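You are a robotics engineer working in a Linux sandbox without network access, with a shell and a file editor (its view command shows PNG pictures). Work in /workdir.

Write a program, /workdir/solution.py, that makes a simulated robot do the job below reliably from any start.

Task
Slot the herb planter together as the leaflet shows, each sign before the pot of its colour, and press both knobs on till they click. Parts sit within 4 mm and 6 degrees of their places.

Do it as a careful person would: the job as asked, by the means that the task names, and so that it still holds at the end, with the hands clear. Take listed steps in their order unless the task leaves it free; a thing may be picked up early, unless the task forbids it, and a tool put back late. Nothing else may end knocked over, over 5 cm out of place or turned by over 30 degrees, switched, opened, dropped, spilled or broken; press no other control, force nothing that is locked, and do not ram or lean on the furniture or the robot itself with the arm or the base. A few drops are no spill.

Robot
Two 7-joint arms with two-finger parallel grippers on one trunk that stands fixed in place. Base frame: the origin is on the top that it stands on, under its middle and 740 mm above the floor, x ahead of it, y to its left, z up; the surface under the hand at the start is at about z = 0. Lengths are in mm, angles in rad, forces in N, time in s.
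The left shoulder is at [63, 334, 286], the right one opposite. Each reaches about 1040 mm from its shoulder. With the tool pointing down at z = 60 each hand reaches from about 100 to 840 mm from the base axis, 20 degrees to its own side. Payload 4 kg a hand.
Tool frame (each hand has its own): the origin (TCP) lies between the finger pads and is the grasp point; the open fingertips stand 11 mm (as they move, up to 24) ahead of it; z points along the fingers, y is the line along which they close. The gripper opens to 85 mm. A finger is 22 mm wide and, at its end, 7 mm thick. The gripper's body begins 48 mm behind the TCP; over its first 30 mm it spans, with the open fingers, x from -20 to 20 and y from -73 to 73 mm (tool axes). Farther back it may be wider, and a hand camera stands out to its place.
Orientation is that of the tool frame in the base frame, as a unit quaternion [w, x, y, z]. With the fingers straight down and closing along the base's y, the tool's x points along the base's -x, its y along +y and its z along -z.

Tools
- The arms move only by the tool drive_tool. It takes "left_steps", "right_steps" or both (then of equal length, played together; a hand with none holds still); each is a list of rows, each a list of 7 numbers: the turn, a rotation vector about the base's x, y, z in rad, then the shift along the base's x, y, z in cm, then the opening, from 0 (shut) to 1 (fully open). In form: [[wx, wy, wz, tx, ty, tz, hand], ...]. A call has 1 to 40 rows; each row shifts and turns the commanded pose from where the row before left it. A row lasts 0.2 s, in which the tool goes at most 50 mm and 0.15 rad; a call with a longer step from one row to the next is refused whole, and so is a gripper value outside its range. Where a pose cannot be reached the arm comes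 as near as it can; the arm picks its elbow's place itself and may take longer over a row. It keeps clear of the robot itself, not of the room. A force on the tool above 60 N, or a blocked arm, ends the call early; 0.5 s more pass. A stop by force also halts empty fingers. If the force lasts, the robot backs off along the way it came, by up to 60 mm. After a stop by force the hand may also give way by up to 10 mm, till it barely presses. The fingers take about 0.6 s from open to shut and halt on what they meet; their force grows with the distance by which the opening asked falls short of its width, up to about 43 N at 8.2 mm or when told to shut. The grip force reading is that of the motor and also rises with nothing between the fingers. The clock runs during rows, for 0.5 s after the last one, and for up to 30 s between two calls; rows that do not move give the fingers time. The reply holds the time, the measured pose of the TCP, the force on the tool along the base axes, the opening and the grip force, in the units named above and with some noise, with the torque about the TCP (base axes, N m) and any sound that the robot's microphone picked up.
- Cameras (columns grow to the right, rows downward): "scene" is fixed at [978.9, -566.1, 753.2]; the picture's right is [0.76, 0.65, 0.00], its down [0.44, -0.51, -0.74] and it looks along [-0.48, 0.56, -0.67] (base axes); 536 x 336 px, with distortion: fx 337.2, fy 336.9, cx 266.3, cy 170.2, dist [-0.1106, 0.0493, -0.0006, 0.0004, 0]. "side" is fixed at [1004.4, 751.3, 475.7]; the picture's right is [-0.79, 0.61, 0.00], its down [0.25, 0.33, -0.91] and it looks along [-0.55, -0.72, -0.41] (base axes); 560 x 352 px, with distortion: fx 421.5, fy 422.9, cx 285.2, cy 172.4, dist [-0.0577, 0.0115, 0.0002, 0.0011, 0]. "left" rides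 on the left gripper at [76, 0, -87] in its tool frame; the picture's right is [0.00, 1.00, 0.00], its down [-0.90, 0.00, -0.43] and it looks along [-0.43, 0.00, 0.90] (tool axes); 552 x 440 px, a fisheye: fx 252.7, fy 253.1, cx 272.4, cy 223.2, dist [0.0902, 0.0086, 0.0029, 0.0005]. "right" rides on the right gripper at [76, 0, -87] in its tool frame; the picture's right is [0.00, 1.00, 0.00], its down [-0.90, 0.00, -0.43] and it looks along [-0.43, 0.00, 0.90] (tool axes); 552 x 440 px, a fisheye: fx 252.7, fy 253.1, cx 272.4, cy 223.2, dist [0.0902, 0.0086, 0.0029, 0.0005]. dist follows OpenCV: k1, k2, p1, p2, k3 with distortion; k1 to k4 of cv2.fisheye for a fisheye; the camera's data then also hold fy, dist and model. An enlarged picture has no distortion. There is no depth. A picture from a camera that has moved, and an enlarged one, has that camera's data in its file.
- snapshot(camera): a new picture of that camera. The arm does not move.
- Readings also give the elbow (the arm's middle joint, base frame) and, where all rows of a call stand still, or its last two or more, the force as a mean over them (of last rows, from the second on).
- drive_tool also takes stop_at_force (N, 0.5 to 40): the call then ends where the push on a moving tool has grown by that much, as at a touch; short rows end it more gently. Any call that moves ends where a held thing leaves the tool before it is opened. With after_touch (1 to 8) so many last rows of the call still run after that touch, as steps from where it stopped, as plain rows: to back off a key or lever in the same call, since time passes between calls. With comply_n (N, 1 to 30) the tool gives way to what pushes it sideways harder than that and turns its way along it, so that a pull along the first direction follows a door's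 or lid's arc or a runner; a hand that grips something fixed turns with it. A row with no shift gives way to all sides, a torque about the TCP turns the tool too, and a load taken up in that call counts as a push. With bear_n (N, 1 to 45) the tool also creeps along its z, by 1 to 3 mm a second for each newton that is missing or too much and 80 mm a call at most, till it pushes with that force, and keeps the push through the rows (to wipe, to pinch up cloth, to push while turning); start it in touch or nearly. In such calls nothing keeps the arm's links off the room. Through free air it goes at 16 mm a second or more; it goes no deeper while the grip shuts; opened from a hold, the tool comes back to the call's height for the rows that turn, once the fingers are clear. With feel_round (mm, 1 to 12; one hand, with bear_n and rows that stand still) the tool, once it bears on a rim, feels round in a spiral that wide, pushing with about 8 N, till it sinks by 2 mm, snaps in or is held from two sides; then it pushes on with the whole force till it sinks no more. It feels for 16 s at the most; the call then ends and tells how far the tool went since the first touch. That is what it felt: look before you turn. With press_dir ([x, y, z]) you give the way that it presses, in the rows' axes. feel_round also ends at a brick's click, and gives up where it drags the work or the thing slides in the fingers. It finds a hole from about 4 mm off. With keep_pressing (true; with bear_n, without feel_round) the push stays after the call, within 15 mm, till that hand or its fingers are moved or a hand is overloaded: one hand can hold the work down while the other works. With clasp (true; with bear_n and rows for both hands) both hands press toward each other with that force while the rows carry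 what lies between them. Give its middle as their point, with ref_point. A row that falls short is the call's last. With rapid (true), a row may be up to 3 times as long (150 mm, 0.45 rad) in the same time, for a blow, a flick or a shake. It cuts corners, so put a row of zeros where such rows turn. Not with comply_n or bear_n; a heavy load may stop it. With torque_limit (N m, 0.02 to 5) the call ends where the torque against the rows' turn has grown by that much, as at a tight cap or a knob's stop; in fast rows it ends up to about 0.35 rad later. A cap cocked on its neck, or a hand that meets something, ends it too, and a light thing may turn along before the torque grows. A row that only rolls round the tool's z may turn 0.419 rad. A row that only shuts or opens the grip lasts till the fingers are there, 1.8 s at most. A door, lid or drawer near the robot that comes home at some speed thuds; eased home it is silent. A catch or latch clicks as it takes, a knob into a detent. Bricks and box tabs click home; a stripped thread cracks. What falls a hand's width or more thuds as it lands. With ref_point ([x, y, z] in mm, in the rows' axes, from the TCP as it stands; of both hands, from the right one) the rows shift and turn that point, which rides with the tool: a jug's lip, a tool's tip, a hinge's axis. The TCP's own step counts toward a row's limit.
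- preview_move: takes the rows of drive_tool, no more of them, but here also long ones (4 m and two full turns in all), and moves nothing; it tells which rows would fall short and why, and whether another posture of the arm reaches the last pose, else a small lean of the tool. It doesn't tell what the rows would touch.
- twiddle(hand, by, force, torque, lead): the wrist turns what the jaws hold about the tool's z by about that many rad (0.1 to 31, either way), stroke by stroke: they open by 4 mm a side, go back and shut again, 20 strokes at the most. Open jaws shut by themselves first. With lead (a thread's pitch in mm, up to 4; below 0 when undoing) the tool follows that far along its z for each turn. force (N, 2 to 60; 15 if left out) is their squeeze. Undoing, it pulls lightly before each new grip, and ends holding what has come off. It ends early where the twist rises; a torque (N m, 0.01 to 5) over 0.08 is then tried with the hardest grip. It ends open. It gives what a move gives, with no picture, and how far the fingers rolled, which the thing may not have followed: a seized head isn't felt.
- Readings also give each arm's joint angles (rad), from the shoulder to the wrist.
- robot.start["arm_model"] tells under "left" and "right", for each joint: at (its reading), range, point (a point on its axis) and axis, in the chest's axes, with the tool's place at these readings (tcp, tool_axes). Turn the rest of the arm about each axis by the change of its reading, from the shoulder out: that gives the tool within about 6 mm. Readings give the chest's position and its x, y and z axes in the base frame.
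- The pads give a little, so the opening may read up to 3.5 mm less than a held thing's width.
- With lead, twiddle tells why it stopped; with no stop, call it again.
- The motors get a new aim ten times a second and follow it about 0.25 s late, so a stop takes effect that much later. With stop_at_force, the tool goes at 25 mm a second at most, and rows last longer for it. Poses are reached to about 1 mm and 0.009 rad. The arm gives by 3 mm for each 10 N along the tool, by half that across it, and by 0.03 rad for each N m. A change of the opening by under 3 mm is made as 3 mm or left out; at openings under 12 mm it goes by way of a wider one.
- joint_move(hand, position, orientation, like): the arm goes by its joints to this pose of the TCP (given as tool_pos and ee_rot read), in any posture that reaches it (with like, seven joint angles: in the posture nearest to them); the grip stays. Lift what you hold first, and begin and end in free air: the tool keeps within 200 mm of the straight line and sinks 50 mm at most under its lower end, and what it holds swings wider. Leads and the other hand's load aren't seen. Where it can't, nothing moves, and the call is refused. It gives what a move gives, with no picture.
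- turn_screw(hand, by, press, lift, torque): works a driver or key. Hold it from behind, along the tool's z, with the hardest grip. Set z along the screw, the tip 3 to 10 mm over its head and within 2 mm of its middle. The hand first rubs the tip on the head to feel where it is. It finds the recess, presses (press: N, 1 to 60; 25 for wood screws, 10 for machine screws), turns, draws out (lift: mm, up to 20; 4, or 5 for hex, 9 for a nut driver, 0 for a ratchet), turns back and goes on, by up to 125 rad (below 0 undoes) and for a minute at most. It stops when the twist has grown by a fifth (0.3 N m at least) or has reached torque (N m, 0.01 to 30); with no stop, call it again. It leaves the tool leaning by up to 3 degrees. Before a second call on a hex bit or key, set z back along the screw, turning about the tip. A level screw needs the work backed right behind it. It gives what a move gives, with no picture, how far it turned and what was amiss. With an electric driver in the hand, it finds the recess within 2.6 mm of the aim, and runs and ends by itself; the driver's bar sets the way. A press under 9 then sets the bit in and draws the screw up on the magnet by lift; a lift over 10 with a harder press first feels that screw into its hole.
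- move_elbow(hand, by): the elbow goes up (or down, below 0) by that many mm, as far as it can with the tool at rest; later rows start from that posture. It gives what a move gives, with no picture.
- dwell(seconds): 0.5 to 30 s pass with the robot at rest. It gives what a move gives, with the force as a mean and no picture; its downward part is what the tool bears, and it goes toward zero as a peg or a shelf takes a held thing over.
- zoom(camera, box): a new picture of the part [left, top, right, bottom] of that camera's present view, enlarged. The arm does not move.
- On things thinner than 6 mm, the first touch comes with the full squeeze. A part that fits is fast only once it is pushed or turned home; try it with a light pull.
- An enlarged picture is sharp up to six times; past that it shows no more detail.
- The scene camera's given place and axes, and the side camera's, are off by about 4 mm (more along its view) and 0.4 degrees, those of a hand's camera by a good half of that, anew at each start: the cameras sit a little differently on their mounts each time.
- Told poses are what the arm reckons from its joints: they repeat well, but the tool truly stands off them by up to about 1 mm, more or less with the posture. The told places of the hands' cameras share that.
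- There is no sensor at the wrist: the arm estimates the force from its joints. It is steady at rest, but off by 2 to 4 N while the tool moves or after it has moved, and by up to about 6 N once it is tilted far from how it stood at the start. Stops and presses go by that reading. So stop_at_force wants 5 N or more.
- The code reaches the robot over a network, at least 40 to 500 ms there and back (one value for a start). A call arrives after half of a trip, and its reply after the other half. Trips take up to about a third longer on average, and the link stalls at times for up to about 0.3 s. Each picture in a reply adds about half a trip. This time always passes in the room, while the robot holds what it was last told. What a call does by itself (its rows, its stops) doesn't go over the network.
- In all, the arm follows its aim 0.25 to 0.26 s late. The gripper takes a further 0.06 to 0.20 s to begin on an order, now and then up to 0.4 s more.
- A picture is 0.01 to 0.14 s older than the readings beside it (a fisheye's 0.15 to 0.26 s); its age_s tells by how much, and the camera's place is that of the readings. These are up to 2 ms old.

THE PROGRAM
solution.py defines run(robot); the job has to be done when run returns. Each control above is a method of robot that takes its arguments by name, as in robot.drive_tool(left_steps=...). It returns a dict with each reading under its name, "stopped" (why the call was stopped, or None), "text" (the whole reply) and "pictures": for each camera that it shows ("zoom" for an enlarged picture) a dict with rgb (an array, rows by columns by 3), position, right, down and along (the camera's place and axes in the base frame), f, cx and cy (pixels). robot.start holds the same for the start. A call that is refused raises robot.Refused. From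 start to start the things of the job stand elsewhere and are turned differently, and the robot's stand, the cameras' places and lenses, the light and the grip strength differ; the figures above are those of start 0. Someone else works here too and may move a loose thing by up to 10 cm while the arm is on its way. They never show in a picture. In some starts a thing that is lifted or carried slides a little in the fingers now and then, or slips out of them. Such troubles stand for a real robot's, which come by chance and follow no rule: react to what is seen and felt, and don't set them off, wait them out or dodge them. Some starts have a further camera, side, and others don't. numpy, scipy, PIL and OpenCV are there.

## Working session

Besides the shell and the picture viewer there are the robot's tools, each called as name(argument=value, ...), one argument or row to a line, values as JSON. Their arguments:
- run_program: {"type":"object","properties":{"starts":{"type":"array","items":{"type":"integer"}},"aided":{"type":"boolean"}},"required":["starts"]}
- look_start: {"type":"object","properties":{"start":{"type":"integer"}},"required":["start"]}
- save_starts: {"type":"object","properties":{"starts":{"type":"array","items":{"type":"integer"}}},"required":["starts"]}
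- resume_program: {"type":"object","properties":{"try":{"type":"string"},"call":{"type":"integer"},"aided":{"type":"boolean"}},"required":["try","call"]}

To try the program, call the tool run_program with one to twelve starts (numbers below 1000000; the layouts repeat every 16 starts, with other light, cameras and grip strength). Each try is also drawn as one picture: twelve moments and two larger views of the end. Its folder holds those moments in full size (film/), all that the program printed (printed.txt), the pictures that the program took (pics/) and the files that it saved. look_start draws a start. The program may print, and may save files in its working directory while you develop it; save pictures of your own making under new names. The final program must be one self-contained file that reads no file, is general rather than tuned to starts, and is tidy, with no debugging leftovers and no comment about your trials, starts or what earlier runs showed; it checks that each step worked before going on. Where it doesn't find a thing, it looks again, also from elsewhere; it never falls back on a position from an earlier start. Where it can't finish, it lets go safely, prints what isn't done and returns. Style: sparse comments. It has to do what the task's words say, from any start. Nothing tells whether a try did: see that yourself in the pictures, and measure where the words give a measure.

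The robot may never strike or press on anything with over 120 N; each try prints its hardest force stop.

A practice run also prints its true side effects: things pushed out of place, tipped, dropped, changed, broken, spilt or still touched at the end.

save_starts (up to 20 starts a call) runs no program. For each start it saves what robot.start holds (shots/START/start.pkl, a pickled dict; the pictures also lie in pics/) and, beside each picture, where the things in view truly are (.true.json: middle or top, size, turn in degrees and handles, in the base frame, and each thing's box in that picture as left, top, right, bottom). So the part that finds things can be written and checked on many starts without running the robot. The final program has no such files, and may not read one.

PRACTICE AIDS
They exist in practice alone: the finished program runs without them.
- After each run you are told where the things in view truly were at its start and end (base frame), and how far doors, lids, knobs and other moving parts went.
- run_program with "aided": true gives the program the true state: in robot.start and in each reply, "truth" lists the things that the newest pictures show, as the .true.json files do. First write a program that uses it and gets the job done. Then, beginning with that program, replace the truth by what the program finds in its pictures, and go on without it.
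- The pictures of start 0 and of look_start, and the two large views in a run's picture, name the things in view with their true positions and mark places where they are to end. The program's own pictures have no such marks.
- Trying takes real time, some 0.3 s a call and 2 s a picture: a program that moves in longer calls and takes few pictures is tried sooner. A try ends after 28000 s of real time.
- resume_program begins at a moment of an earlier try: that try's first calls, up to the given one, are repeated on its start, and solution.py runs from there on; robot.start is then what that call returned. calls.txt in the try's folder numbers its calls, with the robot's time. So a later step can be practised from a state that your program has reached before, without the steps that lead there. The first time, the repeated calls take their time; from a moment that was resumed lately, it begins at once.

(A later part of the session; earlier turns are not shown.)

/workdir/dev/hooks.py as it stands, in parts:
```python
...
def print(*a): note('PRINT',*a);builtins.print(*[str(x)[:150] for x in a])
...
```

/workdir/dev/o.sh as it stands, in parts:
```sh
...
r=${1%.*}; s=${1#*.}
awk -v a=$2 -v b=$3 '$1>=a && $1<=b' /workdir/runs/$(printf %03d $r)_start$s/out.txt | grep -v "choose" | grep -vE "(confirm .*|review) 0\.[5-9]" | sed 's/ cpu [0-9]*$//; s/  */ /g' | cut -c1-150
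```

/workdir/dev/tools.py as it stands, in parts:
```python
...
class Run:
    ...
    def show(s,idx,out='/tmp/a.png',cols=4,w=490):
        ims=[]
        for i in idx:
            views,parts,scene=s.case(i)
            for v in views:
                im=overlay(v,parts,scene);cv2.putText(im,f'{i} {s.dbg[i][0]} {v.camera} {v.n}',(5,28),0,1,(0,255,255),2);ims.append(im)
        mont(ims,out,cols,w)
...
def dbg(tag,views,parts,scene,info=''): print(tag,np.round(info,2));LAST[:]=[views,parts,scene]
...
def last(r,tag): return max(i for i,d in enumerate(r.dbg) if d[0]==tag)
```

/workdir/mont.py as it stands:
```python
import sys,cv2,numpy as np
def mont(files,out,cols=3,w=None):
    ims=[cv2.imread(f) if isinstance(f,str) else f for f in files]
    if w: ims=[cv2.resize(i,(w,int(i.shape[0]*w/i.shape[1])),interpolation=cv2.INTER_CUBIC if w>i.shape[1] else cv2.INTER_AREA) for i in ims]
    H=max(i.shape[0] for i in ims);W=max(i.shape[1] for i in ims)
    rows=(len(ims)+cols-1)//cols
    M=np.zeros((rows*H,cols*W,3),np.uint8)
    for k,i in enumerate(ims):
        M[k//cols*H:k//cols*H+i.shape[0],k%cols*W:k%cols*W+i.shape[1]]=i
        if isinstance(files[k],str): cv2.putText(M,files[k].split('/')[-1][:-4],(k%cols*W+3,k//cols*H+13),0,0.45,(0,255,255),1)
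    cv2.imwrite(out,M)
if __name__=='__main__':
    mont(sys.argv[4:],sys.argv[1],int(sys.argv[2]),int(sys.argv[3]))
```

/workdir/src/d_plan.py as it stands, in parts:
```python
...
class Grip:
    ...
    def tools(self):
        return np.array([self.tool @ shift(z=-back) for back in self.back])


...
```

View /tmp/a.png

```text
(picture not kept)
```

```bash
cd /workdir
n=$(grep "TEST DROP knob" runs/016_start14/out.txt | cut -d' ' -f1); awk -v a=$n '$1>=a && $1<=a+90' runs/016_start14/out.txt | grep -E "knob| in |grasp" | sed 's/ cpu [0-9]*$//; s/  */ /g' | cut -c1-130 | head -14; cat > /tmp/t.py <<'E'
exec(open('dev/tools.py').read())
r=Run('16.14');i=last(r,'loose knob');k=next(k for k in range(i,999) if r.dbg[k][0]=='held knob');print(i,k);r.show([k-1,k,k+1],cols=7,w=280)
E
python3 /tmp/t.py
```

```text
633 PRINT TEST DROP knob 43 [634. 459. 72.] opening 0.0
633 PRINT knob: test drop
633 == knob 629.3 True
672 choose knob [0.33 0.24 0.25 0.13 0.18]
672 [146] loose knob 0.33 err [-1.29 0.49 -4.06] yaw 0.0 tilt 165.9/0
674 choose knob [0.18 0.14 0.15 0.63 0.51 0.57 0.67 0.63 0.17 0.23 0.31 0.19 0.16 0.22 0.24 0.26 0.14]
674 [147] confirm knob 0.67 err [-1.42 -0.55 0.44] yaw 0.0 tilt 5.3/0
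674 == knob 637.9 False
675 grasp left 0.23 22 38 tip [0.72 0.42 2.06] z [ 0.12 0.07 -0.99] yaw 53.0
678 choose knob [0.83 0.77 0.74 0.75 0.7 0.45 0.75 0.77 0.19 0.2 0.36 0.33 0.28 0.26 0.28 0.32 0.31]
678 [148] confirm knob 0.83 err [-0.64 -0.78 -0.19] yaw 0.0 tilt 1.6/0
684 choose knob [0.73 0.69]
684 [149] held knob 0.73 err [-0.85 -0.12 -0.68] yaw 0.0 tilt 0.9/0
690 choose knob [0.7 0.56 0.61]
155 158
```

View /tmp/a.png

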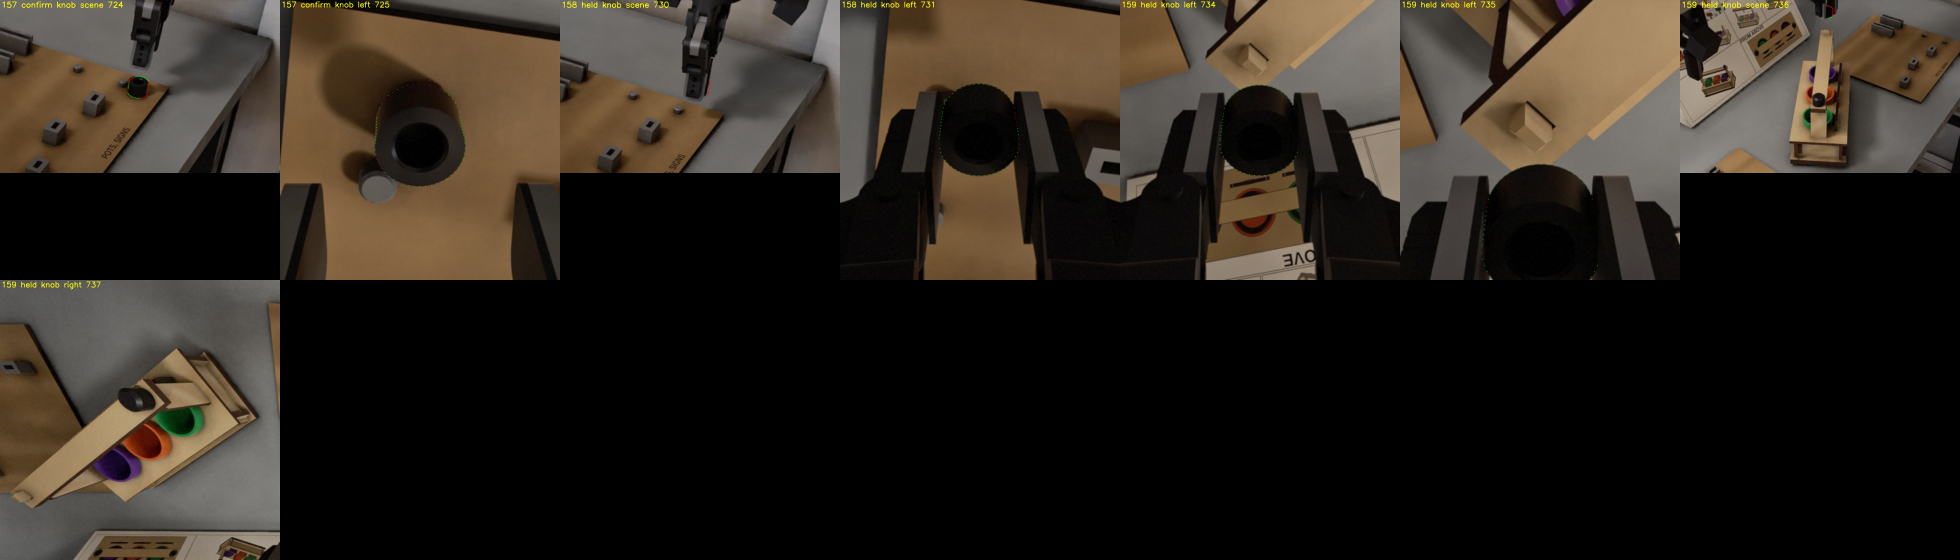

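```bash
cd /workdir && ls && wc -l src/*.py && cat build.sh
```

```text
__pycache__
build.sh
dev
mont.py
old
pics
runs
shots
show_truth.py
solution.py
src
start0
  343 src/a_shapes.py
  313 src/b_fit.py
  190 src/c_rig.py
  264 src/d_plan.py
  391 src/e_bench.py
  293 src/f_job.py
 1794 total
#!/bin/bash
# build.sh final | dev [extra files]
cd /workdir
if [ "$1" = final ]; then cat src/*.py | grep -v '#dev$' > solution.py; else shift; cat src/*.py dev/hooks.py "$@" > solution.py; fi
python3 -m py_compile solution.py && wc -l solution.py
```

```bash
cd /workdir && cat src/a_shapes.py
```

```text
"""Slots the herb planter together, guided by fitting part models to camera pictures."""
from collections import namedtuple
from copy import copy
from functools import cached_property, lru_cache
from itertools import islice, product

import cv2
import numpy as np
from scipy.spatial.transform import Rotation

X, Y, Z = np.eye(3)
HANDS = ("left", "right")
COLOURS = ("green", "orange", "purple")
MATERIALS = ("wood", "burnt", "black", "board", "pale") + COLOURS
WOOD, BURNT, BLACK, BOARD, PALE = range(5)
RANDOM = np.random.default_rng(0)


# ---------------------------------------------------------------- poses (4 x 4, mm)

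def pose(rotation=np.eye(3), position=(0, 0, 0)):
    T = np.eye(4)
    T[:3, :3], T[:3, 3] = rotation, position
    return T


def shift(x=0.0, y=0.0, z=0.0):
    return pose(position=(x, y, z))


def rot(vector):
    return Rotation.from_rotvec(vector).as_matrix()


def rotvec(R):
    return Rotation.from_matrix(R).as_rotvec()


def turn(axis, degrees):
    return pose(rot(axis * np.radians(degrees)))


def inv(T):
    return pose(T[:3, :3].T, -T[:3, :3].T @ T[:3, 3])


def rigid(T):
    return pose(rot(rotvec(T[:3, :3])), T[:3, 3])


def apply(T, points):
    return np.asarray(points) @ T[:3, :3].T + T[:3, 3]


def apply_each(poses, points):
    return points @ poses[:, :3, :3].transpose(0, 2, 1) + poses[:, None, :3, 3]


def norm(v):
    return np.linalg.norm(v, axis=-1)


def unit(v):
    return v / np.maximum(norm(v), 1e-12)[..., None]


def heading(T):
    return np.degrees(np.arctan2(T[1, 0], T[0, 0]))


def angle(a, b):
    return np.degrees(np.arccos(np.clip(unit(a) @ unit(b), -1, 1)))


def swing(a, b):
    """The shortest turn, as a rotation vector, that takes direction a to b."""
    return unit(np.cross(a, b)) * np.radians(angle(a, b))


DOWN = turn(X, 180)


def downward(position, yaw):
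    return shift(*position) @ turn(Z, yaw) @ DOWN


# ---------------------------------------------------------------- shapes

def rectangle(x, y, width, depth):
    return [(x + i * width / 2, y + j * depth / 2) for i, j in ((-1, -1), (1, -1), (1, 1), (-1, 1))]


def circle(x, y, radius, count=32):
    return [(x + radius * np.cos(a), y + radius * np.sin(a)) for a in np.arange(count) * 2 * np.pi / count]


def mirrored(half, about=0.0):
    return [(about + p[0], *p[1:]) for p in half] + [(about - p[0], *p[1:]) for p in half[::-1]]


def edge_samples(a, b, normals, materials, sharp, step):
    """Rows of: point, tangent, both faces' normals, their materials, whether the edge is sharp."""
    count = max(1, round(norm(b - a) / step))
    points = a + (b - a) * ((np.arange(count) + 0.5) / count)[:, None]
    return np.hstack([points, np.tile(np.r_[unit(b - a), normals[0], normals[1], materials, sharp], (count, 1))])


class Profile:
    """Signed distance to a flat outline with holes; negative inside."""
    SCALE, RIM = 4, 16

    def __init__(self, loops):
        loops = [np.array([p[:2] for p in loop], float) for loop in loops]
        self.lo, self.hi = loops[0].min(0), loops[0].max(0)
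        self.origin = self.lo - self.RIM
        mask = np.zeros(((self.hi - self.lo + 2 * self.RIM) * self.SCALE).astype(int)[::-1], np.uint8)
        cv2.fillPoly(mask, [np.round((p - self.origin) * self.SCALE).astype(np.int32) for p in loops], 1)
        outer, inner = (cv2.distanceTransform(m, cv2.DIST_L2, 5) for m in (1 - mask, mask))
        self.field = (outer - np.maximum(inner - 1, 0)) / self.SCALE

    def distance(self, u, v):
        col = np.clip((u - self.origin[0]) * self.SCALE + 0.5, 0, self.field.shape[1] - 1).astype(int)
        row = np.clip((v - self.origin[1]) * self.SCALE + 0.5, 0, self.field.shape[0] - 1).astype(int)
        return self.field[row, col]


class Slab:
    """A sheet cut to an anticlockwise outline. A corner's third value is its own thickness."""

    def __init__(self, outline, thickness, frame, face, rim, holes=(), step=2.0):
        self.profile, self.half, self.frame = Profile([outline, *holes]), thickness / 2, frame
        self.lo, self.hi = np.r_[self.profile.lo, -self.half], np.r_[self.profile.hi, self.half]
        edges, skin = [], []
        for loop in [outline] + [hole[::-1] for hole in holes]:
            top = np.array([(p[0], p[1], (p[2] if len(p) > 2 else thickness) / 2) for p in loop])
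            low = top * (1, 1, -1)
            out = unit(np.cross(top - np.roll(top, 1, 0), Z))
            for i in range(len(top)):
                for ring, side in ((top, Z), (low, -Z)):
                    edges.append(edge_samples(ring[i - 1], ring[i], (side, out[i]), (face, rim), 1, step))
                skin += [np.r_[p[:2], 0, out[i], rim] for p in edges[-1][::2]]
                sharp = out[i - 1] @ out[i] < 0.9
                edges.append(edge_samples(low[i - 1], top[i - 1], (out[i - 1], out[i]), (rim, rim), sharp, step))
        u, v = np.meshgrid(*(np.linspace(a + 1.5, b - 1.5, 2 + int((b - a) / step / 2))
                             for a, b in zip(self.lo[:2], self.hi[:2])))
        inner = self.profile.distance(u, v) < -1
        for side in (1, -1):
            rest = np.tile((side * self.half, 0, 0, side, face), (inner.sum(), 1))
            skin.append(np.column_stack([u[inner], v[inner], rest]))
        self.edges, self.skin = np.vstack(edges), np.vstack(skin)

    def distance(self, p):
        return np.maximum(self.profile.distance(p[..., 0], p[..., 1]), np.abs(p[..., 2]) - self.half)


class Lathe:
    """A solid of revolution about z; the (radius, z) section runs anticlockwise."""
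    FACETS = 48

    def __init__(self, section, material, step):
        self.profile, self.frame = Profile([mirrored(section)]), np.eye(4)
        radius, height = self.profile.hi
        self.lo, self.hi = np.array([-radius, -radius, 0]), np.array([radius, radius, height])
        ring = np.array([(r, 0, z) for r, z in [(0, section[0][1]), *section, (0, section[-1][1])]], float)
        out = unit(np.cross(Y, np.diff(ring, axis=0)))
        half, both = rot(Z * np.pi / self.FACETS), (material, material)
        edges = [np.r_[ring[i], Y, out[i - 1], out[i], both, 1] for i in range(1, len(out))]
        skin = []
        for i, n in enumerate(out):
            line = edge_samples(ring[i], ring[i + 1], (half @ n, half.T @ n), both, 0, step)
            skin += [np.r_[p[:3], n, material] for p in line[::2]]
            if n[0] > 0.1:
                edges.append(line)
        turns = [turn(Z, 360 * k / self.FACETS) for k in range(self.FACETS)]
        self.edges = np.vstack([moved(T, np.vstack(edges), 3) for T in turns])
        self.skin = np.vstack([moved(T, np.vstack(skin), 1) for T in turns[::2]])

    def distance(self, p):
        return self.profile.distance(np.hypot(p[..., 0], p[..., 1]), p[..., 2])


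def moved(T, rows, directions):
    rows = rows.copy()
    rows[:, :3] = apply(T, rows[:, :3])
    for k in range(3, 3 + 3 * directions, 3):
        rows[:, k:k + 3] = rows[:, k:k + 3] @ T[:3, :3].T
    return rows


class Shape:
    def __init__(self, *solids):
        self.solids = solids
        edges = [moved(s.frame, s.edges, 3) for s in solids]
        for i, solid in enumerate(solids):
            for other in solids:
                if other is not solid:
                    edges[i] = edges[i][other.distance(apply(inv(other.frame), edges[i][:, :3])) > 0.3]
        self.edges = np.vstack(edges)
        self.skin = np.vstack([moved(s.frame, s.skin, 1) for s in solids])
        self.points = np.vstack([self.edges[self.edges[:, 14] > 0, :3], self.skin[:, :3]])
        self.lo, self.hi = self.points.min(0), self.points.max(0)
        self.middle, self.radius = (self.lo + self.hi) / 2, norm(self.hi - self.lo) / 2
        self.levers = np.sqrt(self.radius ** 2 - (self.hi - self.middle) ** 2)
        ways = np.array([d for d in product((-1, 0, 1), repeat=3) if any(d)])
        self.hull = self.points[(self.points @ ways.T).argmax(0)]
        self.sketches = {}

    def contour(self, eye):
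        """The edges that show from the eye, as rows of: point, tangent, the normal of the face
        that is turned to the eye, the other face's normal and the first face's material."""
        e = self.edges
        first, second = ((e[:, k:k + 3] * (eye - e[:, :3])).sum(1) > 0 for k in (6, 9))
        crease = first & second & (e[:, 14] > 0) & ((e[:, 12] != e[:, 13]) | (e[:, 12] > PALE))
        return np.vstack([e[first & ~second, :13], e[crease | (second & ~first)][:, np.r_[0:6, 9:12, 6:9, 13]]])

    def distance(self, points):
        return np.min([s.distance(apply(inv(s.frame), points)) for s in self.solids], axis=0)

    def gap(self, T, U):
        """How far the shape at one pose stands out from itself at another."""
        return np.abs(self.distance(apply(inv(U) @ T, self.hull))).max()

    def hides(self, T, eye, points):
        """Which points this shape, at pose T, hides from the eye. Rays end short of the camera's housing."""
        hidden = np.zeros(len(points), bool)
        for solid in self.solids:
            local = inv(T @ solid.frame)
            p = apply(local, points)
            ray = 0.85 * (apply(local, eye) - p) + 1e-9
            a, b = (solid.lo - p) / ray, (solid.hi - p) / ray
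            near, far = np.minimum(a, b).max(1).clip(0), np.maximum(a, b).min(1).clip(None, 1)
            hit = np.flatnonzero((near < far) & ~hidden)
            t = near[hit, None] + (far - near)[hit, None] * np.linspace(0.1, 0.99, 32) ** 2
            hidden[hit] = (solid.distance(p[hit, None] + t[..., None] * ray[hit, None]) < -0.2).any(1)
        return hidden


def joined(parts):
    """One shape for several parts as they stand, in the frame of the first."""
    solids = []
    for part in parts:
        for solid in map(copy, part.shape.solids):
            solid.frame = inv(parts[0].T) @ part.T @ solid.frame
            solids.append(solid)
    return Shape(*solids)


def block(x, y, width, depth, bottom, top, face=PALE, rim=PALE, holes=()):
    return Slab(rectangle(x, y, width, depth), top - bottom, shift(z=(top + bottom) / 2), face, rim, holes)


def tenon(frame, at, width, thickness, root, tip, bevel):
    neck = tip + np.sign(root - tip) * bevel * 1.75
    half = [(width / 2 - bevel, tip, thickness - 2 * bevel), (width / 2, neck), (width / 2, root)]
    return Slab(mirrored(half if tip < root else half[::-1], at), thickness, frame, WOOD, WOOD, step=1.2)


ACROSS, ALONG = pose(np.column_stack([Y, Z, X])), turn(X, 90)
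SIGN_STANDS = ((-101.5, -76), (-29.5, -62), (42.5, -76))


@lru_cache(None)
def shape_of(kind, colour=None):
    """A part's frame has x along the planter, z up and its origin under the part's middle."""
    ends = (-110, 110)
    if kind == "floor":
        slots = [rectangle(x, y, 6.6, 20.6) for x in ends for y in (-24, 24)]
        return Shape(block(0, 0, 250, 104, 6, 18, WOOD, BURNT, slots))
    if kind == "panel":
        half = [(50, 11), (50, 53), (46, 53), (44.3, 50), (44.3, 35), (37.7, 35), (37.7, 50), (36, 53),
                (14, 53), (14, 127), (10, 131)]
        return Shape(Slab(mirrored(half), 6, ACROSS, WOOD, BURNT), tenon(ACROSS, 0, 10, 6, 131, 150, 1.3),
                     *(tenon(ACROSS, y, 20, 6, 11, 0, 1.3) for y in (-24, 24)))
    if kind == "rail":
        half = [(105, 0), (106.7, 3), (106.7, 18), (113.3, 18), (113.3, 3), (115, 0), (125, 0), (125, 36)]
        return Shape(Slab(mirrored(half), 6, ALONG, WOOD, BURNT))
    if kind == "deck":
        holes = [rectangle(x, 0, 7, 29) for x in ends]
        for x in (-68, 0, 68):
            holes += [circle(x, 6, 26.4), rectangle(x, -31, 12.8, 5.8)]
        return Shape(block(0, 0, 250, 104, 0, 6, WOOD, BURNT, holes))
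    if kind == "bar":
        return Shape(block(0, 0, 250, 26, 0, 9, WOOD, BURNT, [rectangle(x, 0, 6.8, 10.8) for x in ends]))
    if kind == "pot":
        section = [(21, 0), (26, 50), (28, 50), (28, 62), (24.5, 62), (19, 3)]
        return Shape(Lathe(section, MATERIALS.index(colour), 4))
    if kind == "sign":
        plate = Slab(mirrored([(26, 30), (26, 50), (22, 54)]), 5, ALONG, MATERIALS.index(colour), BURNT, step=1.2)
        return Shape(plate, tenon(ALONG, 0, 12, 5, 30, 0, 0.75))
    if kind == "knob":
        return Shape(Lathe([(6, 11), (7, 0), (11, 0), (11, 14), (8, 17)], BLACK, 1.5))
    if kind == "leaflet":
        return Shape(Slab(rectangle(0, 148.5, 420, 297), 2, turn(X, 63), PALE, PALE, step=3.5))
    board = block(0, 0, 270, 260, 0, 6, BOARD, BURNT)
    if kind == "pot board":
        return Shape(board, *(block(x + dx, 66, 4, 70, 6, 28) for x in (62.5, 110.5) for dx in (-5.5, 5.5)),
                     *(block(x, y, 20, 14, 6, 24, holes=[rectangle(x, y, 14, 7)]) for x, y in SIGN_STANDS),
                     *(Slab(circle(107, y, 5.5, 16), 7, shift(z=9.5), PALE, PALE) for y in (-28, -84)))
    return Shape(board, *(block(x, y + dy, 16, 4, 6, 20) for x in (-60, 60) for y in (76, 114) for dy in (-5.5, 5.5)),
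                 *(block(x, -59.5, 8, 80, 6, 20) for x in (-95, 95)), *(block(x, 33, 8, 20, 6, 20) for x in (-75, 75)))


def reach(opening):
    """How far the fingertips stand ahead of the TCP."""
    return np.sqrt(56.6 ** 2 - (opening / 2 - 6.3) ** 2) - 32.6


@lru_cache(None)
def palm():
    return (Slab(mirrored([(42, -95), (42, -75), (22, -47)]), 44, ACROSS, BLACK, BLACK, step=5),
            Slab(circle(0, 0, 46, 12), 265, shift(z=-227.5), BLACK, BLACK, step=10),
            block(-45, 0, 26, 36, -125, -83, BLACK, BLACK), block(77, 0, 40, 34, -125, -90, BLACK, BLACK),
            Slab(rectangle(53, 0, 34, 92), 34, shift(z=-162), PALE, PALE, step=5))


@lru_cache(32)
def gripper_shape(opening):
    y, tip = opening / 2, reach(opening)
    elbow = -60 - 0.35 * opening
    links = [(y, tip - 38), (y, tip - 46), (min(y + 2, 22), -50), (40, -88), (64 + y / 7, elbow - 10),
             (65 + y / 6, elbow), (y + 33, tip - 46), (y + 14, tip - 38)]
    outlines = ((rectangle(y + 3.5, tip - 19, 7, 38), 22, 1.5), (rectangle(y + 10.5, tip - 22, 7, 32), 15, 2),
                (links, 36, 4))
    return Shape(*palm(), *(Slab(outline, width, turn(Z, side) @ ACROSS, BLACK, BLACK, step=step)
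                            for side in (0, 180) for outline, width, step in outlines))


class Part:
    def __init__(self, kind, colour=None, seat=(0, 0, 0), stored=(0, 0, 0)):
        self.kind, self.colour, self.shape = kind, colour, shape_of(kind, colour)
        self.name = f"{colour} {kind}" if colour else kind
        self.seat, self.stored = shift(*seat), shift(*stored)
        self.T = None

    @property
    def middle(self):
        return apply(self.T, self.shape.middle)

    @property
    def points(self):
        return apply(self.T, self.shape.points)
```

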